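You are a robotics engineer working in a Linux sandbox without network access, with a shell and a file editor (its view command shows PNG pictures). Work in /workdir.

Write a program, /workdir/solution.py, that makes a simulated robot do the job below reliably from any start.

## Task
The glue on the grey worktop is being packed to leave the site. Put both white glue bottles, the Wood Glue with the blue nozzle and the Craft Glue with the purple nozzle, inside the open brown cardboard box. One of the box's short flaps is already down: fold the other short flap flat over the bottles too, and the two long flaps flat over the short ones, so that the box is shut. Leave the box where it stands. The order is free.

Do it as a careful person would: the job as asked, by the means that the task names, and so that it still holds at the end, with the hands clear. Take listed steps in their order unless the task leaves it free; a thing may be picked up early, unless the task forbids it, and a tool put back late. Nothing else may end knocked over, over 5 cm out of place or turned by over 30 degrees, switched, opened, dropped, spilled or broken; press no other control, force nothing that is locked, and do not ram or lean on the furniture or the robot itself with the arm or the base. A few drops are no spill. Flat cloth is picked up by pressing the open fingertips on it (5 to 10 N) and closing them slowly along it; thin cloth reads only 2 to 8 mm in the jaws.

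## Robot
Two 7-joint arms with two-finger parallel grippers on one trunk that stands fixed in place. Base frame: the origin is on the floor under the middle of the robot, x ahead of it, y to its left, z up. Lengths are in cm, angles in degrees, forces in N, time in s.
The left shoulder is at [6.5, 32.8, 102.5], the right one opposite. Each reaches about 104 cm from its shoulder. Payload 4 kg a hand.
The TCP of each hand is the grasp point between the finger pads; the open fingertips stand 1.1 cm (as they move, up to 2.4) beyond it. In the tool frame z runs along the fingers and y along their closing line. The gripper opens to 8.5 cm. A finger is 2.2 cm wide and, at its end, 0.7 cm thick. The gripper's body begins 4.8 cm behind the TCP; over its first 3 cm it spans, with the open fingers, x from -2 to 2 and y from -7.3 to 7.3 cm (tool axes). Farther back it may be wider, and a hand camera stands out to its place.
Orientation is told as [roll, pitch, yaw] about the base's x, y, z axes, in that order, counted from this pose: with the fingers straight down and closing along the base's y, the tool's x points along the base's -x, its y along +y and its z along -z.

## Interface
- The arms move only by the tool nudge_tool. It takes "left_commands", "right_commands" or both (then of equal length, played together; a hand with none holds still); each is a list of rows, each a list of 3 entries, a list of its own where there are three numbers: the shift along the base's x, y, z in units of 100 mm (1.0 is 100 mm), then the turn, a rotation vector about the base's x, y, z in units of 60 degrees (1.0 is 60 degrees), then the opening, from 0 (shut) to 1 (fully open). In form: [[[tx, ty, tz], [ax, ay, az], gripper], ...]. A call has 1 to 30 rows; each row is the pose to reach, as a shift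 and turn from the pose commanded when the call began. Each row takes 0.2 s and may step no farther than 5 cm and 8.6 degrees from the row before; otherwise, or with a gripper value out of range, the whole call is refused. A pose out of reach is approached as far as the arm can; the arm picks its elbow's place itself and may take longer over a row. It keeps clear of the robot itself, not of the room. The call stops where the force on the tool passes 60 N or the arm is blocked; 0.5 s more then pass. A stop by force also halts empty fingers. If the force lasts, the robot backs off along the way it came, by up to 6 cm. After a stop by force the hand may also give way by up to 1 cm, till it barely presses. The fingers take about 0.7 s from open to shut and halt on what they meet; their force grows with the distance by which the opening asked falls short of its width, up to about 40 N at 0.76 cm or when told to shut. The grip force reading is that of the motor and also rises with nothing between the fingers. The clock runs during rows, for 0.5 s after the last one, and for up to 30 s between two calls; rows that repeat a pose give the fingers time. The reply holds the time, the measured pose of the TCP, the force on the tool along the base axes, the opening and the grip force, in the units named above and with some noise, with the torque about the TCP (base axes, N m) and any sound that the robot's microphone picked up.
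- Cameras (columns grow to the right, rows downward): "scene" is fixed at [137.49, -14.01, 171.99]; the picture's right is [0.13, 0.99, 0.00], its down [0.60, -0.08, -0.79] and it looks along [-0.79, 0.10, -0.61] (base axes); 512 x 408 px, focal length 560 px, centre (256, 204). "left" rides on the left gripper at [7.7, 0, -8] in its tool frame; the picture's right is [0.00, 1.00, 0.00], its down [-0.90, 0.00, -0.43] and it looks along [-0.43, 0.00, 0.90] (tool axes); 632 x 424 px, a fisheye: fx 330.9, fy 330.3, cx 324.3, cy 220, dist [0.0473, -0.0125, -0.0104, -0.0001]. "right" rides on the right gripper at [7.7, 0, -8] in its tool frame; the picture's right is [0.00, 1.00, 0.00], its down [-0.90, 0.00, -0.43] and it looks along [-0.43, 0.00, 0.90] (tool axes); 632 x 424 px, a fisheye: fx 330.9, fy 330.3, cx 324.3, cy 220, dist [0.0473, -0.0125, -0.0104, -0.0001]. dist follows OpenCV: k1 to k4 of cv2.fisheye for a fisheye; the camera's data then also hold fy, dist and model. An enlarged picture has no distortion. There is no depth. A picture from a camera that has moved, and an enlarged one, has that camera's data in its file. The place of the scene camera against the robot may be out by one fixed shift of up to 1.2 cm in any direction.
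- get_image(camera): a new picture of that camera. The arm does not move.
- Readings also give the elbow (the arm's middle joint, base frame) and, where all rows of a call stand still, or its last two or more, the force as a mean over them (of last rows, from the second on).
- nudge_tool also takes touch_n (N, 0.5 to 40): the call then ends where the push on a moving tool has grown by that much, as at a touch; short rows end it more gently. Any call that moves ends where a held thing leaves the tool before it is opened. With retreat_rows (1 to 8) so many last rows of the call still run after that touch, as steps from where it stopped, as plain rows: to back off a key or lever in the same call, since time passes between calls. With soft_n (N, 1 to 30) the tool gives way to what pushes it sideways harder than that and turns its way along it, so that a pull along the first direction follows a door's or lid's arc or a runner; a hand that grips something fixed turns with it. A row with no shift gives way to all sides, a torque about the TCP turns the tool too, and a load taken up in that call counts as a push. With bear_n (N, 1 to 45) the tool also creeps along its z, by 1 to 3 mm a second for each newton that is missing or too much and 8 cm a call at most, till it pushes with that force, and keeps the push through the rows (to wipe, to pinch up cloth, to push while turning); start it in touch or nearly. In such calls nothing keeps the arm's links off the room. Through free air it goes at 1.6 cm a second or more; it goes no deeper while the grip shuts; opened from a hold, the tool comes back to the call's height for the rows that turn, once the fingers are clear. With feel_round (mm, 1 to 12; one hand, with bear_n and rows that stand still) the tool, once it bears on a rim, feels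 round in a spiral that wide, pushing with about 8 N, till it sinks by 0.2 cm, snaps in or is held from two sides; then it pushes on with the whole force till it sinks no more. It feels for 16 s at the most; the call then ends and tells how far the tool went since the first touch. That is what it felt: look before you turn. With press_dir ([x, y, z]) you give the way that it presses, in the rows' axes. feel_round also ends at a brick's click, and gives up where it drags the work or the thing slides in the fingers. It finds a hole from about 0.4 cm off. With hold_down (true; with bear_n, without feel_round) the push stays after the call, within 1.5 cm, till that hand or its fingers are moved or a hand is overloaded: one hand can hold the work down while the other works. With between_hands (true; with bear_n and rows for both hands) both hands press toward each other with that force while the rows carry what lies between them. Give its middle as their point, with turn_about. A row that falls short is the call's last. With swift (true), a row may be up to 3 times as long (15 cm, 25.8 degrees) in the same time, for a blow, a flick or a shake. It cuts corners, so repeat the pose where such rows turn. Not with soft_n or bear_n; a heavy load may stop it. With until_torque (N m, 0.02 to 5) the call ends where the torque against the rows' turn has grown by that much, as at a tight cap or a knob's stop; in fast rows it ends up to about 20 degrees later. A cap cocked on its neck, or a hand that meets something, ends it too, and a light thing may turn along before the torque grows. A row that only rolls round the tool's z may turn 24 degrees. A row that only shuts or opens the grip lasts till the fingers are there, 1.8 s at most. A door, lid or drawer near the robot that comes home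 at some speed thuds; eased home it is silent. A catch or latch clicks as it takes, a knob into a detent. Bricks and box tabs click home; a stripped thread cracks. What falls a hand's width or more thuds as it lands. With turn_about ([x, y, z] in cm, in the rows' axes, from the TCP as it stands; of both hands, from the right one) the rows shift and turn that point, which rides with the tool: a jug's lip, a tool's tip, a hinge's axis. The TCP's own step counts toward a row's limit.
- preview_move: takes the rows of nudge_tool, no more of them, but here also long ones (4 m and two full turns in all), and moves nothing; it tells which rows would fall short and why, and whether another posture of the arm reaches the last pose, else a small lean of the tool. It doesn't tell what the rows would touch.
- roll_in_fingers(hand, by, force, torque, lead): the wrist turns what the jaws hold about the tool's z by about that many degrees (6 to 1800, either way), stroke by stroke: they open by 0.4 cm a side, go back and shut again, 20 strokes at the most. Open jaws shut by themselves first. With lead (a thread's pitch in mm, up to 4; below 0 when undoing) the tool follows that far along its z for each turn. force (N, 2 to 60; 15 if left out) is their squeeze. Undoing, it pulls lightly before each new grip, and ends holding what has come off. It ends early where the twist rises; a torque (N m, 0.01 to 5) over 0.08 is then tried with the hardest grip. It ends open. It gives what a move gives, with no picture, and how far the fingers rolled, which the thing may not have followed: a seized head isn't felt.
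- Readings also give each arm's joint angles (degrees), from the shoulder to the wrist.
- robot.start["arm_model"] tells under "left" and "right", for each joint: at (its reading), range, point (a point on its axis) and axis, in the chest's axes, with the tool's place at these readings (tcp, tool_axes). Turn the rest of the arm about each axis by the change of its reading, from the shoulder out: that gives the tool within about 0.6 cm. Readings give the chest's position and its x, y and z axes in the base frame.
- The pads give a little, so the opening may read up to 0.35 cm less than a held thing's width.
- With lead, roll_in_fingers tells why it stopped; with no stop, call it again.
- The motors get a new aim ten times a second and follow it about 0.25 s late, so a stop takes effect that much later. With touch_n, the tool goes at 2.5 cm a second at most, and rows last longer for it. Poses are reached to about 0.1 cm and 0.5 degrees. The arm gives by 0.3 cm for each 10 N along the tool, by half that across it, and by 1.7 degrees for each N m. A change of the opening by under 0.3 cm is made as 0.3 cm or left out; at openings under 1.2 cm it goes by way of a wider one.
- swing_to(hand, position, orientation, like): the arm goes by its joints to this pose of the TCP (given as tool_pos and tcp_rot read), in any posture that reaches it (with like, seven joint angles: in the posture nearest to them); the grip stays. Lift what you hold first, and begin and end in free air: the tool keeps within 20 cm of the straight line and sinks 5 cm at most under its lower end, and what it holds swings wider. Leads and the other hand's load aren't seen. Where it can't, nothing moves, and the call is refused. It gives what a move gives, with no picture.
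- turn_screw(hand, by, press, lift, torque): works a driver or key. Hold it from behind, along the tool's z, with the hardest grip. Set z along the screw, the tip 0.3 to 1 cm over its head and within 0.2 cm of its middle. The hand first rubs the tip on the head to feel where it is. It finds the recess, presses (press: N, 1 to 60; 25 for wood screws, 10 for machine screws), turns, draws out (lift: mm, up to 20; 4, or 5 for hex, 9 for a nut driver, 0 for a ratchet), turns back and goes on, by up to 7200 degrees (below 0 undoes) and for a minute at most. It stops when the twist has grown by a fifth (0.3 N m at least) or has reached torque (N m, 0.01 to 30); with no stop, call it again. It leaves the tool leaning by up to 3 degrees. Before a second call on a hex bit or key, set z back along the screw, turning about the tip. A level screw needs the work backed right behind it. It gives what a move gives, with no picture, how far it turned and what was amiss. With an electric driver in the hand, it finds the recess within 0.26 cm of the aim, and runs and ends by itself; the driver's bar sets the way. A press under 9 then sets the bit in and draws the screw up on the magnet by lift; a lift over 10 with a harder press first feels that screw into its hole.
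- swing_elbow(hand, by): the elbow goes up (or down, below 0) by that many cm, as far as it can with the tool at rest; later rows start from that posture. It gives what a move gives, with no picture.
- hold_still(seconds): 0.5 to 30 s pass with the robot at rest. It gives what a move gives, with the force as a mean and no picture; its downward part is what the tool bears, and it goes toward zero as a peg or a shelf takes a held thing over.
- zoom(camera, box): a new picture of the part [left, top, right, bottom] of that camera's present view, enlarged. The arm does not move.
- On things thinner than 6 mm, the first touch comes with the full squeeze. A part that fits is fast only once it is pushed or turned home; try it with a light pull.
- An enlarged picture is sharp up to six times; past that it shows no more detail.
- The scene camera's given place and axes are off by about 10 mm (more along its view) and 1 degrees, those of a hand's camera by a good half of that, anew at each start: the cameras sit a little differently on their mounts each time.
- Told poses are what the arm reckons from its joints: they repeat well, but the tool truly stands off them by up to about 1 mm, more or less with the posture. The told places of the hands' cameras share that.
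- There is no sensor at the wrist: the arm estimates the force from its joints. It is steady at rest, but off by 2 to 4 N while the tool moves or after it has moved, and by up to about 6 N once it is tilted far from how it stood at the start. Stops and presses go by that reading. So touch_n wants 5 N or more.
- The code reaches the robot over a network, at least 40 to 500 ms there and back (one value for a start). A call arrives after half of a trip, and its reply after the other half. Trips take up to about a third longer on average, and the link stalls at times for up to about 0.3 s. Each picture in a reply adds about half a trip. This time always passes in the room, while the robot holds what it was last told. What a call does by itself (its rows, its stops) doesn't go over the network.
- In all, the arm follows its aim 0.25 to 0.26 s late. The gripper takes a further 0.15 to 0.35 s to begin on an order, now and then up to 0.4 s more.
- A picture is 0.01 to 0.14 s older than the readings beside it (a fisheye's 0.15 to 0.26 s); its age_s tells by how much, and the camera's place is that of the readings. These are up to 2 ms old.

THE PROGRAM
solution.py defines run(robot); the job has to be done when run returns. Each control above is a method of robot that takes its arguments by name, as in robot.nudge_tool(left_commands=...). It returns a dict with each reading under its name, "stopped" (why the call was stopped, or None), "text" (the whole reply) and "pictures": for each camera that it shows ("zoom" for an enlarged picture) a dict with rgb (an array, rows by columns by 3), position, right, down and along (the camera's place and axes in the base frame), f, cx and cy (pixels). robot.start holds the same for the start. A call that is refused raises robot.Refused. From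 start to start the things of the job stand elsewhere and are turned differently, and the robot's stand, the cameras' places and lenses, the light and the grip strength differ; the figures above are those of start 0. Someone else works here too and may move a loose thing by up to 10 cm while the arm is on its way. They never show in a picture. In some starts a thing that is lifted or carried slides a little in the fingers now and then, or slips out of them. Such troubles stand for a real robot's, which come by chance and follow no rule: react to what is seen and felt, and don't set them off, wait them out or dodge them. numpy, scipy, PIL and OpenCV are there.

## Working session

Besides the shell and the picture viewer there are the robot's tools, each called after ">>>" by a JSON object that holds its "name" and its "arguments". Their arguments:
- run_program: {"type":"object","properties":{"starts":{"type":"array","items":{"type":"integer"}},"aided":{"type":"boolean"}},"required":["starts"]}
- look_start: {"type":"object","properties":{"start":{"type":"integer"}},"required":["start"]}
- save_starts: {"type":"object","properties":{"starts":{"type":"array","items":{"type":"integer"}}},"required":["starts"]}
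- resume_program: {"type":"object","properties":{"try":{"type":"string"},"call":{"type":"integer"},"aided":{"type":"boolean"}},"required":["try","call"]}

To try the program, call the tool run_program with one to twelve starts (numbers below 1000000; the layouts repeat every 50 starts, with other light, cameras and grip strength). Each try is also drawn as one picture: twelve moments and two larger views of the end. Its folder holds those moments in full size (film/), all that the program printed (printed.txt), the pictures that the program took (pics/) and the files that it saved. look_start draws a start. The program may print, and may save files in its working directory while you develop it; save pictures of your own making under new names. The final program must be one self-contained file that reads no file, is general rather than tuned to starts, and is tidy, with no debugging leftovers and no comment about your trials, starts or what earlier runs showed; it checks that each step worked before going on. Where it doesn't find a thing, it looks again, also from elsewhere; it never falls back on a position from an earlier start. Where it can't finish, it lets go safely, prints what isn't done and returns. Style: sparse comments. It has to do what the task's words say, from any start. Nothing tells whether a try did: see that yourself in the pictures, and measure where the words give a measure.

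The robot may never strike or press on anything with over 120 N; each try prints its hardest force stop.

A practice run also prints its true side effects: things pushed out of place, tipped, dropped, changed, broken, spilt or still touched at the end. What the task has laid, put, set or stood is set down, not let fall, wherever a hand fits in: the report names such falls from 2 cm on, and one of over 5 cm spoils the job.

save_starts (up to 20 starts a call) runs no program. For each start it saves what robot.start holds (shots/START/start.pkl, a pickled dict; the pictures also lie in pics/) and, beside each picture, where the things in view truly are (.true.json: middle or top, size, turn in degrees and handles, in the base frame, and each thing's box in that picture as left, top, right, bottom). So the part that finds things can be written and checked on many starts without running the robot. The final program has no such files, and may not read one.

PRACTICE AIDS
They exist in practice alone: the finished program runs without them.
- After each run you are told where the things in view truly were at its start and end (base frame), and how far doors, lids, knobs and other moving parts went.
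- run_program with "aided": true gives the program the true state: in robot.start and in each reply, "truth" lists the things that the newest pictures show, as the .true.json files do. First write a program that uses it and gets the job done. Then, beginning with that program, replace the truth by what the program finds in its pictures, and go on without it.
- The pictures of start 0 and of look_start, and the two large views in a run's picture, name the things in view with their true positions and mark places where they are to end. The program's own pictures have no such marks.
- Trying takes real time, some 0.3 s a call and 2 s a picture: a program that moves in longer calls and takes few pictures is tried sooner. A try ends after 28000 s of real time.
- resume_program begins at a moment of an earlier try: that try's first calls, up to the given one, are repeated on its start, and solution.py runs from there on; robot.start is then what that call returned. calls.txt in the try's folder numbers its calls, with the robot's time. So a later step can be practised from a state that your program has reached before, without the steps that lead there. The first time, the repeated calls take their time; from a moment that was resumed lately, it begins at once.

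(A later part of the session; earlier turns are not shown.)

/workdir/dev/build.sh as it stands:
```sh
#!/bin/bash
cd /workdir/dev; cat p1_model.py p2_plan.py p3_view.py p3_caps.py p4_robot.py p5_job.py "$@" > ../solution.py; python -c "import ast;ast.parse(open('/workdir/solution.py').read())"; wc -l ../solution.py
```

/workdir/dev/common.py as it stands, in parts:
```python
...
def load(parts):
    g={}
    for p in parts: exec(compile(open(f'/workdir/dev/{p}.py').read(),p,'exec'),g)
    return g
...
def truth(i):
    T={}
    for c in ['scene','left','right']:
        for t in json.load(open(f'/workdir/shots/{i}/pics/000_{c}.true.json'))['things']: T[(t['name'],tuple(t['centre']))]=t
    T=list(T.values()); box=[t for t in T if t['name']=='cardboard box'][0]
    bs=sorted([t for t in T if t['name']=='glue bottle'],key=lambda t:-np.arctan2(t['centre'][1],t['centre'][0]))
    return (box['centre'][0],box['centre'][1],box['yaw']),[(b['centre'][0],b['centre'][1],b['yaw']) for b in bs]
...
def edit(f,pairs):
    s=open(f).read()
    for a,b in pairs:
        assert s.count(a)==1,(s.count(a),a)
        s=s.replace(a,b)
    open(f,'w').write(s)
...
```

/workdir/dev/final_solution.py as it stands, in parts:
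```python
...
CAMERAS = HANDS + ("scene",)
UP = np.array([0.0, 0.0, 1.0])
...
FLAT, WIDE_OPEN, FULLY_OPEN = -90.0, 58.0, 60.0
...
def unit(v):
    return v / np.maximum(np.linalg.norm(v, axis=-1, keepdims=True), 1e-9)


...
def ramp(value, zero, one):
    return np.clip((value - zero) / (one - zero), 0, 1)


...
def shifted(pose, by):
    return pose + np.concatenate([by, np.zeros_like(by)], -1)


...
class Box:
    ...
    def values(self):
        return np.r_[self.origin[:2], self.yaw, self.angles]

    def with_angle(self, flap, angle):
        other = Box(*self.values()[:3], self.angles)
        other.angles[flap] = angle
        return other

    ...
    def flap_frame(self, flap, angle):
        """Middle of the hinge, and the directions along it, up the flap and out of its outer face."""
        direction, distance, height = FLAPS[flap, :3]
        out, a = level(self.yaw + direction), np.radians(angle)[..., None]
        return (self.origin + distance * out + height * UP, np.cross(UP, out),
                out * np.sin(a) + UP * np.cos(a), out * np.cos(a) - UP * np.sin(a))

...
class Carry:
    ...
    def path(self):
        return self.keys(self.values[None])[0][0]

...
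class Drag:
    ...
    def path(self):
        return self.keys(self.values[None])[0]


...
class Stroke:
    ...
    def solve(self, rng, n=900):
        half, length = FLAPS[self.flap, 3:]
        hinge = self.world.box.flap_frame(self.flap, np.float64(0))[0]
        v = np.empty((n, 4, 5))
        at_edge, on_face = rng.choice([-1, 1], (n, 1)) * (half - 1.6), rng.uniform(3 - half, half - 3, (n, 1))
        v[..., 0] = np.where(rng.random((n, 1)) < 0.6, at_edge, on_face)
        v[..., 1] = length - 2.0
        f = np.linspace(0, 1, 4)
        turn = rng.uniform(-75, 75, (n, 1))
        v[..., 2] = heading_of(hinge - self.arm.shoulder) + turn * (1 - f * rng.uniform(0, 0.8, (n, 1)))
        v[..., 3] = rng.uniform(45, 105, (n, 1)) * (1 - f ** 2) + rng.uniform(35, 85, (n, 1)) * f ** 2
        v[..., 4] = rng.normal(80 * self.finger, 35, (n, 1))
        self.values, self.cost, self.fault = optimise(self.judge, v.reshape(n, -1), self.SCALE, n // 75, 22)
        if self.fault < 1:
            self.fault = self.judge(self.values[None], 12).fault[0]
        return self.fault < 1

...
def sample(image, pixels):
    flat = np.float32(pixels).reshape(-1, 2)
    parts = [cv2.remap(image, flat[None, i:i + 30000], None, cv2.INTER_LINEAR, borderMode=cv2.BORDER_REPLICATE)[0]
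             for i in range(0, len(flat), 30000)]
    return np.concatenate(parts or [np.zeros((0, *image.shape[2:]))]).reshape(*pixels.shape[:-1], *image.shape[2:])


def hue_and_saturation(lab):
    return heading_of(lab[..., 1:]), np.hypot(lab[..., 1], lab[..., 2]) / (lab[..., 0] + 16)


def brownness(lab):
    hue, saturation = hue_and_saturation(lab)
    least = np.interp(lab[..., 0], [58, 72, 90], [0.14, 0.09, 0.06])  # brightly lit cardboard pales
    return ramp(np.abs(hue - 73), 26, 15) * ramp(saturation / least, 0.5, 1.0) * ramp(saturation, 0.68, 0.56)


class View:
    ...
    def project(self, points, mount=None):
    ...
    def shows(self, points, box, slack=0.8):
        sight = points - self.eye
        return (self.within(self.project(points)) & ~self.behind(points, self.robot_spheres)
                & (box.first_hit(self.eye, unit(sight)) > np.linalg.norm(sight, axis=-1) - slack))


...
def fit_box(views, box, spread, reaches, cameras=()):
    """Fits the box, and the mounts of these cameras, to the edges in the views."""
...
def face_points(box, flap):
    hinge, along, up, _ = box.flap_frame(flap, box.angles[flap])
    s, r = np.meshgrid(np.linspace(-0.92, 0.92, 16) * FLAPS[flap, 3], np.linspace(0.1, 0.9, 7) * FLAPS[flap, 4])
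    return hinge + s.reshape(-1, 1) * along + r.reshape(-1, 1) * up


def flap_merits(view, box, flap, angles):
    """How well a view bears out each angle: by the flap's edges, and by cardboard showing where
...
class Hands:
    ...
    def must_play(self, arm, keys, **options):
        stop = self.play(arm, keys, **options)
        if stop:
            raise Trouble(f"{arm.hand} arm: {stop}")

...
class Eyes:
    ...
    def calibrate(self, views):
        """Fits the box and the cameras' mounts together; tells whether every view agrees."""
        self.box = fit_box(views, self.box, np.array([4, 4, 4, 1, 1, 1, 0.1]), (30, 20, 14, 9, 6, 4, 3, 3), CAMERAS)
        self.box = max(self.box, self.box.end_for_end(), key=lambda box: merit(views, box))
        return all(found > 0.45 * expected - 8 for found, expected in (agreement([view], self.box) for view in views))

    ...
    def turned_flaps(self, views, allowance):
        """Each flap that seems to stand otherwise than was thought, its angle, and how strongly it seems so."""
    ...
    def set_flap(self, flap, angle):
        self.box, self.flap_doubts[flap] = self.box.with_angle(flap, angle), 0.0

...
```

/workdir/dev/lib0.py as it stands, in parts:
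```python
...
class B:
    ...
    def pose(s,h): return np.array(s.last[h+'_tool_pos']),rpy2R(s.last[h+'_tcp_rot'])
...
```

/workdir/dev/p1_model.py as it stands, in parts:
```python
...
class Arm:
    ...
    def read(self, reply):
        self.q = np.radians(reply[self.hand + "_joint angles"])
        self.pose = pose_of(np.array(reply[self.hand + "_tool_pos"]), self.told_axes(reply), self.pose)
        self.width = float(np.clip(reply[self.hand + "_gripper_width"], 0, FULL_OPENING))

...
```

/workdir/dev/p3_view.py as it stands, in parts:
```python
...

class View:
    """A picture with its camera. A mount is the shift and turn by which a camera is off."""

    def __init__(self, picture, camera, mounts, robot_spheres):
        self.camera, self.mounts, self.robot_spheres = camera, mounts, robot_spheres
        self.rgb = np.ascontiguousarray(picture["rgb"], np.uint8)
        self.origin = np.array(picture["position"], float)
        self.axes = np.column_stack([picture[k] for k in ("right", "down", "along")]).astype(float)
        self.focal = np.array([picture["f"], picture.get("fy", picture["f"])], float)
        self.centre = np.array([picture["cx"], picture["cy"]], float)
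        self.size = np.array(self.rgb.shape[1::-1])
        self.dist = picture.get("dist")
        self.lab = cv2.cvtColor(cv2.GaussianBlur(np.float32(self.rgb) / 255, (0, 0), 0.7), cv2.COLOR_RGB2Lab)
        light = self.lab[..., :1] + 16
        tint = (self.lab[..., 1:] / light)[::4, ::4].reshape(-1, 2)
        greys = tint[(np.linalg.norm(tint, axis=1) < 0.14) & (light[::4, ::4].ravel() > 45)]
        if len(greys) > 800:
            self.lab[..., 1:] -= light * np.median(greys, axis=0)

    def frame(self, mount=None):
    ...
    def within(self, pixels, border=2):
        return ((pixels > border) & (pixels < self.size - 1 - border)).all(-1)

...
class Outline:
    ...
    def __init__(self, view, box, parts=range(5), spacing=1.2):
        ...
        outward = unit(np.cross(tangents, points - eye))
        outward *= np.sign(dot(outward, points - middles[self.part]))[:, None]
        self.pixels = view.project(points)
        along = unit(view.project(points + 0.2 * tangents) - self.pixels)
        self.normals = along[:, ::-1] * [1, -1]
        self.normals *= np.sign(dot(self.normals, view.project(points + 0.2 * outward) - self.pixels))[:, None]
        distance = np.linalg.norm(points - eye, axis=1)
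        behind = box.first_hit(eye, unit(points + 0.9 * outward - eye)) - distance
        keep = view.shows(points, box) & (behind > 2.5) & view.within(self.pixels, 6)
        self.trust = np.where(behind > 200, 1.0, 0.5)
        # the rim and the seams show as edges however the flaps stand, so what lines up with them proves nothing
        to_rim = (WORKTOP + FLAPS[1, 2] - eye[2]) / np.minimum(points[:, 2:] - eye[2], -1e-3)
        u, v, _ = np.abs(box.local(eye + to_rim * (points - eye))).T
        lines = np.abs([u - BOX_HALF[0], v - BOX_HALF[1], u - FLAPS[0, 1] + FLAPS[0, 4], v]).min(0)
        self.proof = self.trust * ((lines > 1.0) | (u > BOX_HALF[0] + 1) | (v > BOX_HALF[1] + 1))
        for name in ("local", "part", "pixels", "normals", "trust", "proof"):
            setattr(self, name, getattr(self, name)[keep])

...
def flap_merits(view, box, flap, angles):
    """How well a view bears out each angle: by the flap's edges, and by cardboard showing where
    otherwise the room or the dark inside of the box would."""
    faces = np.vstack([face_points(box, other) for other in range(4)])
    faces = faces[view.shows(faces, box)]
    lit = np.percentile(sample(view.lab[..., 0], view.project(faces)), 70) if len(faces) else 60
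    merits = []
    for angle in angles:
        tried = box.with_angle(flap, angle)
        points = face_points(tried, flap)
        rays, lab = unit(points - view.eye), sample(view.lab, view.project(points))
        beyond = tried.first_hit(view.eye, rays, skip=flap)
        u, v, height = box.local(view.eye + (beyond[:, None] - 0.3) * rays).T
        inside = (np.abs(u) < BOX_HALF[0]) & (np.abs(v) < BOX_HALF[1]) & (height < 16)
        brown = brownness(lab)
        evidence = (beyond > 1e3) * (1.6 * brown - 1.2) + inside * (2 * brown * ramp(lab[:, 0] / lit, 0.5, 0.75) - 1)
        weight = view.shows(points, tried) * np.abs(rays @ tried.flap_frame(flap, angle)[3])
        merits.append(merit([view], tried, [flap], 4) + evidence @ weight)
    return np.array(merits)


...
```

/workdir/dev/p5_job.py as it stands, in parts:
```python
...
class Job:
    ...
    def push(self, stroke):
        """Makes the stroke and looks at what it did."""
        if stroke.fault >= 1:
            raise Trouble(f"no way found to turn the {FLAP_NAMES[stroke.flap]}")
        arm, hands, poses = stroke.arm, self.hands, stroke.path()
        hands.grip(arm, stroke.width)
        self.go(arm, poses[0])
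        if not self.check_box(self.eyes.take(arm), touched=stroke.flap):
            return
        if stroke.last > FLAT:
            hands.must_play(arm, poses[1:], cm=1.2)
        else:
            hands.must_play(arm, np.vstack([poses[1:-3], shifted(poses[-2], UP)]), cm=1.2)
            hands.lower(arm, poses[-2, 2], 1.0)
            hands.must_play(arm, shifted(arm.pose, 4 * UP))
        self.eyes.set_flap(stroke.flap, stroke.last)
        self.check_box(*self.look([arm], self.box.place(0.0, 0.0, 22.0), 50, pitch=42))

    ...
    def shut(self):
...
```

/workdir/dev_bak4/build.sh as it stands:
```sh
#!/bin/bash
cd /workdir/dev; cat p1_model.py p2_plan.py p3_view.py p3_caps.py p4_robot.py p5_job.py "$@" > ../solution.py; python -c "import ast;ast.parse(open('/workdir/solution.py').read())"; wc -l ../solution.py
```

View /tmp/m.png

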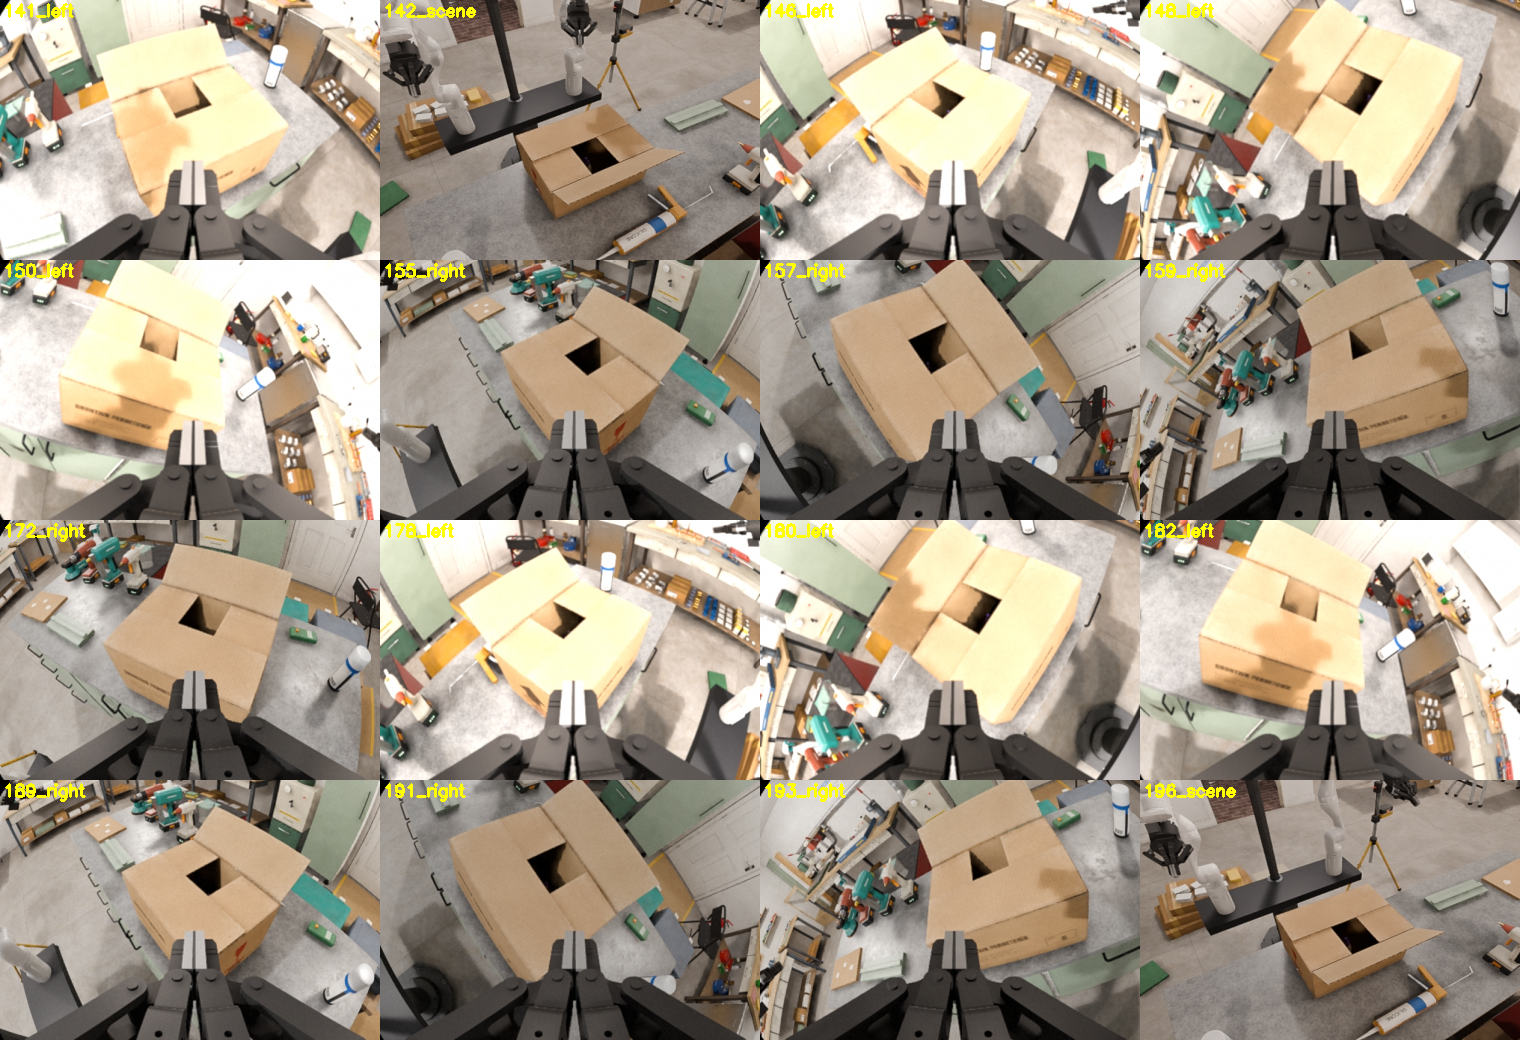

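```bash
cd /workdir/dev; cat >> common.py <<'E'
def file_view(g,f,M,gain=1.,shut=True):
    """a view from a saved picture; only the own hand is known to hide things"""
    p=json.load(open(f[:-4]+'.json')); cam=f[:-4].split('_')[-1]
    p['rgb']=np.uint8(np.clip(cv2.imread(f)[:,:,::-1]*gain,0,255)); S=np.array([[0,0,0,1.]])
    if cam!='scene':
        C=np.array([[0,1,0],[-.9,0,-.43],[-.43,0,.9]]).T; C=C/np.linalg.norm(C,axis=0)
        T=np.column_stack([p[k] for k in('right','down','along')])@C.T; tcp=np.array(p['position'])-T@[7.7,0,-8]
        S=g['hand_spheres'](0. if shut else 8.5); S[:,:3]=tcp+S[:,:3]@T.T; S[:,3]+=.3; S=S[np.linalg.norm(S[:,:3]-p['position'],axis=1)>S[:,3]+1.5]
    return g['View'](p,cam,M,S)
def pics(run): return sorted([f for f in glob.glob(f'/workdir/runs/{run}/pics/*.png') if not os.path.basename(f).startswith('000')],key=lambda f:int(os.path.basename(f).split('_')[0]))
E
cat > t_2112.py <<'E'
from common import *
g=load(['p1_model','p2_plan','p3_view','p3_caps','p4_robot']); globals().update(g)
F=pics('042_start2112'); M={c:np.zeros(6) for c in CAMERAS}
box=fit_box([file_view(g,f,M,shut=False) for f in F[2:9]],Box(*truth(12)[0]),np.array([4,4,4,1,1,1,.1]),(30,20,14,9,6,4,3,3),CAMERAS); print(box.values())
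far=max((1,2),key=lambda f:box.flap_frame(f,np.float64(0))[0][0]); B=box.with_angle(0,-90).with_angle(3-far,-90)
A=np.arange(-90,61,2.5)
for lo,hi in((146,163),(178,196)):
    tot=0
    for f in F:
        k=int(os.path.basename(f)[:3])
        if not lo<=k<=hi: continue
        v=file_view(g,f,M); m=flap_merits(v,B,far,A); tot=tot+m
        P=face_points(B,far); P=P[v.shows(P,B)]; lab=sample(v.lab,v.project(P)); h,s=hue_and_saturation(lab)
        print(os.path.basename(f),'true45 %.0f flat %.0f best %.0f@%.0f'%(m[54],m[0],m.max(),A[m.argmax()]),'| rgb',np.median(sample(v.rgb,v.project(P)),0),'L %.0f hue %.0f sat %.2f brown %.2f'%(np.median(lab[:,0]),np.median(h),np.median(s),brownness(lab).mean()))
    print('sum: true45 %.0f flat %.0f best %.0f@%.0f'%(tot[54],tot[0],tot.max(),A[tot.argmax()]))
E
python t_2112.py
cat > t_expo.py <<'E'
from common import *
R={}
for d in glob.glob('/workdir/shots/*'):
    for c in('scene','left','right'):
        f=f'{d}/pics/000_{c}.png'
        if os.path.exists(f): im=cv2.imread(f)[::4,::4]; R[(int(os.path.basename(d)),c)]=(np.median(im.mean(2)),(im.max(2)>=250).mean())
for d in glob.glob('/workdir/runs/*'):
    for c in('scene','left','right'):
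        f=f'{d}/pics/000_{c}.png'
        if os.path.exists(f): im=cv2.imread(f)[::4,::4]; R[(int(d.split('start')[1]),c)]=(np.median(im.mean(2)),(im.max(2)>=250).mean())
for c in('scene','left','right'):
    K=[k for k in R if k[1]==c]; V=np.array([R[k] for k in K]); o=np.argsort(V[:,0]); o2=np.argsort(-V[:,1])
    print(c,len(K),'median grey pct',np.percentile(V[:,0],[0,2,10,50,90,98,100]),'dark',[(K[i][0],int(V[i,0])) for i in o[:5]],'clipped',[(K[i][0],round(V[i,1],2)) for i in o2[:9]])
E
python t_expo.py | sed 's/np.float64//g'
```

```text
[ 71.6  -3.  -92.2  29.8  44.6  45.2 -90. ]
146_left.png true45 -134 flat -5 best -4@-48 | rgb [255. 255. 218.] L 99 hue 133 sat 0.11 brown 0.00
148_left.png true45 -51 flat -5 best -1@-85 | rgb [254.  241.5 195.5] L 95 hue 110 sat 0.15 brown 0.40
150_left.png true45 -139 flat 5 best 5@-90 | rgb [255. 255. 220.] L 99 hue 123 sat 0.11 brown 0.00
155_right.png true45 71 flat -10 best 71@48 | rgb [194. 167. 137.] L 70 hue 74 sat 0.17 brown 1.00
157_right.png true45 71 flat -10 best 71@48 | rgb [198. 170. 139.] L 71 hue 74 sat 0.18 brown 1.00
159_right.png true45 62 flat -1 best 66@48 | rgb [188. 161. 132.] L 68 hue 74 sat 0.19 brown 1.00
163_scene.png true45 23 flat -23 best 23@45 | rgb [182. 152. 122.] L 65 hue 73 sat 0.18 brown 1.00
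sum: true45 -97 flat -49 best -46@-85
178_left.png true45 -134 flat -5 best -2@-48 | rgb [255. 255. 216.] L 99 hue 131 sat 0.12 brown 0.00
180_left.png true45 -51 flat -4 best -1@-82 | rgb [254.  244.  197.5] L 96 hue 113 sat 0.15 brown 0.40
182_left.png true45 -136 flat 4 best 4@-90 | rgb [255. 243. 199.] L 96 hue 107 sat 0.15 brown 0.01
189_right.png true45 72 flat -10 best 72@45 | rgb [208.  178.5 147. ] L 75 hue 74 sat 0.17 brown 1.00
191_right.png true45 70 flat -10 best 71@48 | rgb [177. 152. 124.] L 64 hue 74 sat 0.18 brown 1.00
193_right.png true45 64 flat -1 best 66@48 | rgb [196. 169. 138.] L 71 hue 74 sat 0.19 brown 1.00
196_scene.png true45 23 flat -23 best 23@45 | rgb [182. 152. 122.] L 65 hue 72 sat 0.18 brown 1.00
sum: true45 -91 flat -49 best -47@-85
scene 311 median grey pct [ 74.   96.7 110.3 132.  153.  163.3 179.7] dark [(44, 74), (2107, 81), (1023, 84), (337, 85), (1507, 87)] clipped [(45, (0.18)), (1517, (0.03)), (1577, (0.02)), (1044, (0.02)), (167, (0.02)), (348, (0.01)), (40, (0.01)), (2118, (0.01)), (336, (0.01))]
left 311 median grey pct [ 42.7 104.7 113.7 135.7 162.3 186.9 249. ] dark [(1525, 42), (2025, 51), (325, 55), (25, 64), (1599, 102)] clipped [(345, (0.63)), (2112, (0.23)), (1006, (0.12)), (105, (0.06)), (146, (0.04)), (38, (0.04)), (367, (0.03)), (107, (0.02)), (1509, (0.02))]
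right 311 median grey pct [ 84.3 107.4 117.3 137.  160.7 175.2 191.3] dark [(29, 84), (334, 91), (329, 99), (121, 102), (2107, 106)] clipped [(313, (0.12)), (1559, (0.05)), (1534, (0.04)), (335, (0.02)), (15, (0.01)), (145, (0.01)), (128, (0.01)), (1532, (0.01)), (1582, (0.01))]
```

```bash
cd /workdir; ls -d runs/*_start{345,1006,45,313,105,1559} 2>/dev/null | tr '\n' ' '; python - <<'E'
import cv2,numpy as np,glob,os
def f0(n,c):
    f=f'shots/{n}/pics/000_{c}.png'
    return f if os.path.exists(f) else glob.glob(f'runs/*_start{n}/pics/000_{c}.png')[0]
n=[f0(345,'left'),f0(345,'right'),f0(1006,'left'),f0(45,'scene'),f0(313,'right')]+['runs/042_start2112/pics/%s.png'%x for x in('051_left','064_left','083_left')]
T=[]
for x in n:
    t=cv2.resize(cv2.imread(x),(340,230),interpolation=cv2.INTER_AREA); cv2.putText(t,x.split('/')[1][-9:]+' '+x.split('/')[-1][:-4],(3,16),0,.5,(0,0,255),2); T.append(t)
cv2.imwrite('/tmp/m.png',np.vstack([np.hstack(T[i:i+4]) for i in range(0,8,4)]))
E
sed -n '1,110p' dev/p3_caps.py
```

```text
runs/016_start105 runs/027_start1006 runs/034_start45 

# ---------------------------------------------------------------- finding the bottles

BOTTLES = {"Wood Glue": -82.0, "Craft Glue": -52.0}  # hue of the cap
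# the rims that outline cap and nozzle: height, radius, and how far back the neck lets them show
CAP_RIMS = np.array([[13.3, CAP_RADIUS, 0.2], [14.75, CAP_RADIUS, -1], [17.5, 0.3, -1]])
COMPASS = level(np.arange(0, 360, 20.0))[:, :2]


class Blob:
    """A patch of a cap's colour, by how far it reaches in each direction of the compass."""

    def __init__(self, view, pixels, box):
        self.view, self.pixel = view, pixels.mean(0)
        self.ray = view.rays(self.pixel)
        pixel_angle = np.sqrt(np.linalg.norm(np.cross(*(view.rays(self.pixel + np.eye(2)) - self.ray))))
        self.distance = np.sqrt(7.5 / len(pixels)) / pixel_angle
        self.guess = view.eye + self.distance * self.ray
        self.tolerance = 0.45 + 0.045 / (self.distance * pixel_angle)
        farthest = pixels[np.argmax(pixels @ COMPASS.T, 0)]
        self.extent = dot(farthest, COMPASS) + 0.5
        # the cap may go on where it fades into shadow or passes behind something
        beyond = farthest + 3 * COMPASS
        light = view.lab[..., 0]
        fading = sample(light, beyond) < min(0.6 * np.median(sample(light, pixels)), 16)
        hidden = box.first_hit(view.eye, view.rays(beyond)) < 0.85 * self.distance - 2
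        self.sure = view.within(beyond) & ~fading & ~hidden

    def misses(self, caps, axes):
        beside = unit(np.cross(axes, self.ray))[:, None]
        facing = np.cross(axes[:, None], beside)
        rims = [(caps + (height - CAP_HEIGHT) * axes)[:, None]
                + radius * (COMPASS[:, :1] * beside + np.maximum(COMPASS[:, 1:], hidden) * facing)
                for height, radius, hidden in CAP_RIMS]
        rims[2] -= np.clip(0.01 * self.distance - 0.15, 0, 0.5) * axes[:, None]  # blur eats the thin tip
        miss = (self.view.project(np.concatenate(rims, 1)) @ COMPASS.T).max(1) - self.extent
        return np.where(self.sure | (miss < 0), miss, 0.4 * np.log1p(np.abs(miss) / self.tolerance) * self.tolerance)


def cap_blobs(view, name, box):
    hue, saturation = hue_and_saturation(view.lab)
    chroma = view.lab[..., 1:] @ level(BOTTLES[name])[:2]
    mask = np.uint8((np.abs(hue - BOTTLES[name]) < 14) & (saturation > 0.33) & (chroma > 6))
    labels, _ = ndimage.label(cv2.morphologyEx(mask, cv2.MORPH_CLOSE, np.ones((3, 3))))
    blobs = []
    for k, window in enumerate(ndimage.find_objects(labels), 1):
        window = tuple(slice(max(s.start - 3, 0), s.stop + 3) for s in window)
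        core, strength = labels[window] == k, chroma[window]
        if core.sum() >= 15:
            least = np.maximum(0.45 * ndimage.maximum_filter(strength, 5), 0.25 * np.median(strength[core]))
            patch = ndimage.binary_dilation(core, iterations=2) & (strength > least)
            patch = ndimage.binary_opening(patch, np.ones((2, 2)))
            if patch.sum() >= 15:
                blobs.append(Blob(view, np.argwhere(patch)[:, ::-1] + [window[1].start, window[0].start], box))
    return sorted(blobs, key=lambda blob: blob.distance)


def soften(residual, width):
    return residual / (1 + (residual / width) ** 2) ** 0.3


def unrest(box, caps, axes):
    """How far bottles are from standing or lying on what is under them."""
    above = caps[:, 2] - box.support(caps - 7 * axes)
    standing = np.c_[(above - CAP_HEIGHT) / 0.2, (axes - UP) / 0.02]
    lying = np.c_[(above - 2.5) / 0.6, axes * [0, 0, 25]]
    off = np.where((dot(standing, standing) < 20 * dot(lying, lying))[:, None], standing, lying)
    return off / np.sqrt(1 + dot(off, off) / 12)[:, None]


def fit_cap(blobs, seeds, box):
    """The bottle whose cap best explains the blobs, and the misfit in each view."""
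    def judge(v):
        score, axes = Score(len(v)), unit(v[:, 3:])
        score.cost(10 * (np.linalg.norm(v[:, 3:], axis=1) - 1))
        score.cost(unrest(box, v[:, :3], axes) * np.sqrt(len(blobs)))
        for blob in blobs:
            score.cost(0.6 * soften(blob.misses(v[:, :3], axes) / blob.tolerance, 1.5))
        return score

    v = optimise(judge, seeds, np.array([0.6, 0.6, 0.6, 0.2, 0.2, 0.2]), min(5, len(seeds)), 16)[0]
    misses = [blob.misses(v[None, :3], unit(v[None, 3:])) / blob.tolerance for blob in blobs]
    misfits = [np.hypot(np.sqrt(np.mean(m ** 2)), 2 * (1 - blob.sure.mean())) for m, blob in zip(misses, blobs)]
    return Bottle(v[:3], v[3:]), misfits


def crossing(a, b):
    """Where the sight lines to two blobs meet, if they can be of the same cap."""
    depths = np.linalg.lstsq(np.c_[a.ray, -b.ray], b.view.eye - a.view.eye, rcond=None)[0]
    if np.linalg.norm(b.view.eye - a.view.eye) < 0.06 * a.distance or abs(a.ray @ b.ray) > 0.999:
        depths = np.array([a.distance, (a.guess - b.view.eye) @ b.ray])
    ends = [blob.view.eye + depth * blob.ray for blob, depth in zip((a, b), depths)]
    sizes = depths / [a.distance, b.distance]
    meet = np.linalg.norm(ends[0] - ends[1]) < 1.5 and 0.55 < min(sizes) <= max(sizes) < 1.3
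    return np.mean(ends, 0) if meet else None


def sightings(name, views, box):
    """The bottles that these views may show, as (score, bottle), the likeliest first."""
    def plausible(blob):
        nearer = blob.view.eye + 0.6 * blob.distance * blob.ray
        return np.linalg.norm(nearer[:2]) < 125 and WORKTOP - 3 < nearer[2] and blob.guess[2] < WORKTOP + 45

    blobs = [list(filter(plausible, cap_blobs(view, name, box)))[:6] for view in views]
    axes = np.vstack([UP, level(np.arange(0.0, 360, 30))])
    used, found = set(), []
    for blob in sorted((blob for some in blobs for blob in some), key=lambda blob: blob.distance)[:24]:
        if blob in used:
            continue
```

View /tmp/m.png

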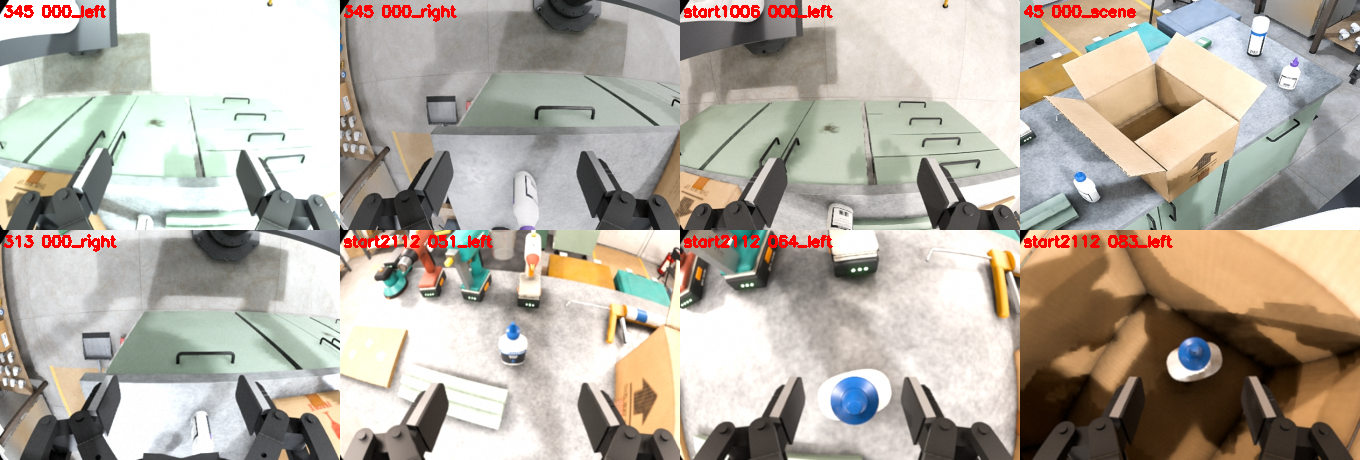

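```bash
cd /workdir; cp -r dev dev_bak5; cd dev; grep -n "\.lab\|\.rgb\|brownness" p3_caps.py p4_robot.py p5_job.py; sed -n '110,160p' p3_caps.py; sed -n '45,55p' p4_robot.py; grep -n "^def ramp" -A3 p1_model.py
python - <<'E'
import glob,re,numpy as np
v=[]
for f in glob.glob('/workdir/runs/0[2-3]*/log.txt'):
    L=open(f).read().split('\n'); on=False
    for l in L:
        if re.search(r'\] f\d[lr]\**>-90',l): on=True
        elif 'lowered to' in l and on: v.append(float(l.split('lowered to')[1].split()[0])); on=False
print(len(v),np.percentile(v,[0,1,5,50,95,100]))
E
```

```text
p3_caps.py:25:        light = view.lab[..., 0]
p3_caps.py:42:    hue, saturation = hue_and_saturation(view.lab)
p3_caps.py:43:    chroma = view.lab[..., 1:] @ level(BOTTLES[name])[:2]
p3_caps.py:45:    labels, _ = ndimage.label(cv2.morphologyEx(mask, cv2.MORPH_CLOSE, np.ones((3, 3))))
p3_caps.py:153:    images = [sample(cv2.GaussianBlur(view.rgb, (0, 0), 0.8), p) for view, p in zip((a, b), pixels)]
p3_caps.py:196:        groups, _ = ndimage.label(ndimage.binary_dilation(solid & (np.arange(self.LAYERS) > 0)), np.ones((3, 3, 3)))
            continue
        group, places = [blob], [blob.guess]
        for some in blobs:
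            matches = [(other, crossing(blob, other)) for other in some if other.view is not blob.view]
            matches = [match for match in matches if match[1] is not None]
            if matches:
                other, place = min(matches, key=lambda match: np.linalg.norm(match[1] - blob.guess))
                group.append(other)
                places.append(place)
        middle = np.median(places[len(places) > 1:], axis=0)
        seeds = [np.c_[middle + back * blob.distance * blob.ray - 0.4 * axes, axes] for back in (0, -0.1, -0.2)]
        bottle, misfits = fit_cap(group, np.vstack(seeds), box)
        fitting = [(other, misfit) for other, misfit in zip(group, misfits) if misfit < 2.0]
        used.update(other for other, _ in fitting)
        points = np.array([bottle.cap, bottle.at(16.0)])
        wanting = [view for view in views if view.shows(points, box).all() and all(b.view is not view for b in group)]
        uneasy = np.linalg.norm(unrest(box, bottle.cap[None], bottle.axis[None])) > 2.5
        score = sum((1 - 0.3 * misfit) * np.clip(45 / other.distance, 0.4, 2.0) for other, misfit in fitting)
        score -= 0.4 * len(wanting) + 0.5 * uneasy + 0.15 * (not bottle.standing())
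        if score > 0 and WORKTOP < bottle.cap[2] < WORKTOP + 42 and np.linalg.norm(bottle.cap[:2]) < 130:
            if not uneasy:
                bottle.axis = UP if bottle.standing() else level(heading_of(bottle.axis))
            found.append((score, bottle))
    return sorted(found, key=lambda item: -item[0])


def missing(name, bottle, view, box):
    """Whether a view that should show this bottle's cap has nothing of its colour there."""
    points = np.array([bottle.cap, bottle.at(16.0)])
    if not view.shows(points, box).all() or view.behind(points, bottle.spheres()[:-1]).any():
        return False
    return all(np.linalg.norm(np.cross(blob.ray, bottle.cap - view.eye)) > 2.5 for blob in cap_blobs(view, name, box))


# ---------------------------------------------------------------- what else is on the worktop

def stereo_points(a, b, box, bottles):
    """Points on what two views from side by side both show, but for the box and the bottles."""
    right = unit(b.eye - a.eye)
    down = unit(np.cross(a.axes[:, 2], right))
    columns, rows = np.meshgrid(np.arange(-400.0, 330) / 260, np.arange(-200.0, 170) / 260)
    rays = columns[..., None] * right + rows[..., None] * down + np.cross(right, down)
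    pixels = [view.project(view.eye + rays) for view in (a, b)]
    images = [sample(cv2.GaussianBlur(view.rgb, (0, 0), 0.8), p) for view, p in zip((a, b), pixels)]
    matcher = cv2.StereoSGBM_create(0, 80, 7, 1200, 9000, 1, 31, 12, 250, 1, cv2.STEREO_SGBM_MODE_HH4)
    disparity = matcher.compute(*images) / 16
    rays, disparity, pixels = rays[::2], disparity[::2], pixels[0][::2]
    coarse = unit(rays[::2, ::4])
    spheres = np.vstack([a.robot_spheres] + [bottle.spheres() for bottle in bottles])
    known = (box.first_hit(a.eye, coarse) < 200) | a.behind(a.eye + 90 * coarse, spheres)
    known = ndimage.binary_dilation(known, iterations=2).repeat(2, 0).repeat(4, 1)[:rays.shape[0], :rays.shape[1]]
    def lower(self, arm, height, beyond):
        """Straight down to a touch that is expected at this height."""
        goal = np.r_[arm.pose[:2], height - beyond, arm.pose[3:]]
        for _ in range(4):
            before = arm.pose[2]
            self.play(arm, goal, cm=0.2, touch_n=5)
            # a stop well above that height may be no more than a waver of the force reading
            if arm.pose[2] < height + 0.8 or before - arm.pose[2] < 0.4:
                return

    def grip(self, arm, width):
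59:def ramp(value, zero, one):
60-    return np.clip((value - zero) / (one - zero), 0, 1)
61-
62-
51 [-0.04   0.055  0.17   0.41   0.515  0.74 ]
```

```bash
cd /workdir/dev; python - <<'E'
from common import *
edit('p3_view.py',[
('''        self.lab = cv2.cvtColor(cv2.GaussianBlur(np.float32(self.rgb) / 255, (0, 0), 0.7), cv2.COLOR_RGB2Lab)
        light = self.lab[..., :1] + 16
        tint = (self.lab[..., 1:] / light)[::4, ::4].reshape(-1, 2)
        greys = tint[(np.linalg.norm(tint, axis=1) < 0.14) & (light[::4, ::4].ravel() > 45)]
        if len(greys) > 800:
            self.lab[..., 1:] -= light * np.median(greys, axis=0)
''','''        self.lab, self.glare = true_colours(self.rgb)
'''),
('''class View:
''','''def true_colours(picture):
    """A picture in Lab without its colour cast, and where it is overexposed."""
    rgb = cv2.GaussianBlur(np.float32(picture) / 255, (0, 0), 0.7)
    red, green, blue = np.moveaxis(rgb, -1, 0)
    glare = np.float32(ramp(red, 0.955, 0.985))
    # overexposure cuts off red first, which would turn cardboard yellow
    red += glare * np.maximum(green + 0.9 * (green - blue) - red, 0)
    lab = cv2.cvtColor(rgb / np.maximum(red, 1)[..., None], cv2.COLOR_RGB2Lab)
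    light = (lab[..., :1] + 16) * (1 - glare[..., None])
    tint = (lab[..., 1:] / np.maximum(light, 1))[::4, ::4].reshape(-1, 2)
    greys = tint[(np.linalg.norm(tint, axis=1) < 0.14) & (light[::4, ::4].ravel() > 45)]
    if len(greys) > 800:
        lab[..., 1:] -= light * np.median(greys, axis=0)
    return lab, glare


class View:
'''),
('''        keep = view.shows(points, box) & (behind > 2.5) & view.within(self.pixels, 6)
''','''        washed_out = (sample(view.glare, self.pixels - 4 * self.normals) > 0.5) & (
            sample(view.lab, self.pixels - 4 * self.normals)[:, 0] > 97)
        keep = view.shows(points, box) & (behind > 2.5) & view.within(self.pixels, 6) & ~washed_out
'''),
('''        rays, lab = unit(points - view.eye), sample(view.lab, view.project(points))
''','''        rays, pixels = unit(points - view.eye), view.project(points)
        lab, glare = sample(view.lab, pixels), sample(view.glare, pixels)
'''),
('''        weight = view.shows(points, tried) * np.abs(rays @ tried.flap_frame(flap, angle)[3])
''','''        weight = view.shows(points, tried) * (1 - glare) * np.abs(rays @ tried.flap_frame(flap, angle)[3])
'''),
('''    return np.array(merits)
''','''    return np.maximum(merits, max(merits) - 50)  # no one view may outvote several others
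'''),
])
edit('p5_job.py',[
('''        if stroke.last > FLAT:
            hands.must_play(arm, poses[1:], cm=1.2)
''','''        reached = stroke.last
        if stroke.last > FLAT:
            hands.must_play(arm, poses[1:], cm=1.2)
'''),
('''            hands.must_play(arm, shifted(arm.pose, 4 * UP))
        self.eyes.set_flap(stroke.flap, stroke.last)
''','''            if arm.pose[2] < poses[-2, 2] - 0.7:  # the press met no flap
                reached, self.eyes.doubted = WIDE_OPEN, self.box.with_angle(stroke.flap, WIDE_OPEN)
            hands.must_play(arm, shifted(arm.pose, 4 * UP))
        self.eyes.set_flap(stroke.flap, reached)
''')])
E
python t_2112.py
cat > t_glare.py <<'E'
"""flap verdicts (old and new code) on saved tries, with one camera's exposure scaled"""
from common import *
import multiprocessing as mp
def ld(d):
    g={}
    for p in['p1_model','p2_plan','p3_view','p3_caps','p4_robot']: exec(compile(open(f'/workdir/{d}/{p}.py').read(),p,'exec'),g)
    return g
G={'old':ld('dev_bak5'),'new':ld('dev')}
def one(a):
    run,ver,cam,gain=a; g=G[ver]; cv2.setNumThreads(1); F=pics(run); n=int(run.split('start')[1]); out=[]
    gn=lambda f: gain if cam in os.path.basename(f) else 1.
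    E=g['Eyes'](None); E.box=g['Box'](*(np.array(truth(n%50)[0])+[.8,-.8,1]))
    V=[file_view(g,f,E.mounts,gn(f),False) for f in F[2:9]]
    if [v.camera for v in V]!=['left']*3+['right']*3+['scene']: return a,None
    ok=E.calibrate(V); b=E.box; err=np.linalg.norm(b.origin[:2]-truth(n%50)[0][:2])
    if not ok or err>.8 or abs(g['wrap'](b.yaw-truth(n%50)[0][2]))>2: out.append('CAL(%s,%.1f)'%(ok,err))
    def vote(box,views): E.box=box; return {f:(an,ga) for f,an,ga in E.turned_flaps(views,np.zeros(3))}
    if vote(b,V): out.append('FALSE7 %s'%vote(b,V))
    for f in range(3):
        r=vote(b.with_angle(f,-90),V)
        if f not in r or abs(r[f][0]-b.angles[f])>6: out.append('MISS7 f%d'%f)
    if any(vote(b,[V[k],V[6]]) for k in(0,2,3,5)): out.append('doubt2')
    W=[file_view(g,f,E.mounts,gn(f)) for f in F[-3:-1]]; shut=g['Box'](*b.values()[:3],[-90]*4)
    if n!=2112:
        if vote(shut,W): out.append('doubtshut')
        for f in(1,2):
            if vote(shut.with_angle(f,45),W).get(f,[0])[0]>-85: out.append('missshut')
    return a,out
if __name__=='__main__':
    runs=[os.path.basename(d) for p in sys.argv[1].split(',') for d in sorted(glob.glob('/workdir/runs/'+p))]
    cases=[(c.split(':')[0],float(c.split(':')[1])) for c in sys.argv[2].split(',')]
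    with mp.Pool(os.cpu_count()) as P:
        for cam,gain in cases:
            for ver in sys.argv[3].split(','):
                R=[r for r in P.map(one,[(r,ver,cam,gain) for r in runs],1) if r[1] is not None]
                from collections import Counter
                print(cam,gain,ver,len(R),dict(Counter(x.split('(')[0].split()[0] for _,o in R for x in o)),[(a[0][9:],x[:18]) for a,o in R for x in o if x[0].isupper()][:5],flush=True)
E
nproc; time timeout 560 python t_glare.py '042*' left:1,left:1.6 old,new
```

```text
[ 71.6  -3.  -92.2  29.7  44.6  45.2 -90. ]
146_left.png true45 28 flat -7 best 28@45 | rgb [255. 255. 218.] L 91 hue 75 sat 0.19 brown 1.00
148_left.png true45 39 flat -3 best 40@50 | rgb [254.  242.  195.5] L 89 hue 74 sat 0.25 brown 1.00
150_left.png true45 18 flat 5 best 18@45 | rgb [255. 255. 219.] L 92 hue 75 sat 0.18 brown 1.00
155_right.png true45 71 flat 21 best 71@48 | rgb [194. 167. 137.] L 70 hue 74 sat 0.17 brown 1.00
157_right.png true45 71 flat 21 best 71@48 | rgb [198. 170. 139.] L 71 hue 74 sat 0.18 brown 1.00
159_right.png true45 62 flat 16 best 66@48 | rgb [188. 161. 132.] L 68 hue 74 sat 0.19 brown 1.00
163_scene.png true45 23 flat -23 best 23@45 | rgb [182. 152. 122.] L 65 hue 73 sat 0.18 brown 1.00
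sum: true45 312 flat 31 best 312@45
178_left.png true45 28 flat -6 best 28@45 | rgb [255. 255. 216.] L 91 hue 75 sat 0.20 brown 1.00
180_left.png true45 38 flat -2 best 39@50 | rgb [254.  243.5 197.5] L 89 hue 74 sat 0.25 brown 1.00
182_left.png true45 26 flat 5 best 26@45 | rgb [255. 243. 200.] L 90 hue 74 sat 0.24 brown 1.00
189_right.png true45 72 flat 22 best 72@45 | rgb [208. 179. 147.] L 75 hue 74 sat 0.17 brown 1.00
191_right.png true45 70 flat 21 best 71@48 | rgb [177. 152. 124.] L 64 hue 74 sat 0.18 brown 1.00
193_right.png true45 64 flat 16 best 66@48 | rgb [196. 169. 138.] L 71 hue 74 sat 0.19 brown 1.00
196_scene.png true45 23 flat -23 best 23@45 | rgb [182. 152. 122.] L 65 hue 72 sat 0.18 brown 1.00
sum: true45 322 flat 33 best 322@45
2
left 1.0 old 12 {'CAL': 1, 'doubt2': 2, 'FALSE7': 1, 'MISS7': 2} [('2100', 'CAL(False,0.2)'), ('2112', 'FALSE7 {0: (np.flo'), ('2112', 'MISS7 f0'), ('2112', 'MISS7 f1')]
left 1.0 new 12 {'CAL': 1, 'doubt2': 1} [('2100', 'CAL(False,0.2)')]
left 1.6 old 12 {'CAL': 4, 'FALSE7': 6, 'MISS7': 10, 'doubt2': 10} [('2100', 'CAL(False,0.2)'), ('2100', 'FALSE7 {0: (np.flo'), ('2100', 'MISS7 f0'), ('2100', 'MISS7 f1'), ('2108', 'CAL(False,0.1)')]
left 1.6 new 12 {'CAL': 1, 'doubt2': 1} [('2100', 'CAL(False,0.2)')]
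real	6m52.735s
user	13m0.164s
sys	0m1.236s
```

```bash
cd /workdir/dev; cat > t_capgain.py <<'E'
"""are the caps still found by a hand camera when its exposure is scaled?"""
from common import *
import multiprocessing as mp
from t_glare import G
def one(run):
    cv2.setNumThreads(1); n=int(run.split('start')[1]); b,bs=truth(n%50); rows=[]; g=G['old']; M={c:np.zeros(6) for c in g['CAMERAS']}; box=g['Box'](*b)
    for name,t in zip(g['BOTTLES'],bs):
        cap=np.r_[t[:2],g['WORKTOP']+14]; k=0
        for f in pics(run)[9:45]:
            if 'scene' in f or k>=3: continue
            p=json.load(open(f[:-4]+'.json'))
            if not 14<np.linalg.norm(cap-p['position'])<45: continue
            def err(g,gain):
                v=file_view(g,f,M,gain,False); return min([np.linalg.norm((x.cap-cap)) for s,x in g['sightings'](name,[v],g['Box'](*b))[:2] if s>.4]+[9])
            if err(g,1.)>1.5: continue
            k+=1; rows.append([name[0]=='C']+[err(G['new'],x) for x in GAINS])
    return rows
GAINS=[float(x) for x in sys.argv[2].split(',')]
if __name__=='__main__':
    runs=[os.path.basename(d) for p in sys.argv[1].split(',') for d in sorted(glob.glob('/workdir/runs/'+p)) if '2112' not in d]
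    with mp.Pool(2) as P: R=np.array(sum(P.map(one,runs,1),[]))
    for c in(0,1): r=R[R[:,0]==c,1:]; print('WC'[c],len(r),GAINS,'lost',(r>2).sum(0),'median err',np.round(np.median(r,0),2).tolist())
E
(python t_capgain.py '042*' 1,0.4,1.6,2,2.5 > /tmp/cap.txt 2>&1; python t_glare.py '037*' left:1,left:2.2,right:2.2,scene:1.7,left:0.4 new > /tmp/gl.txt 2>&1) > /dev/null 2>&1 &
./build.sh debug.py
```

```text
2247 ../solution.py
```

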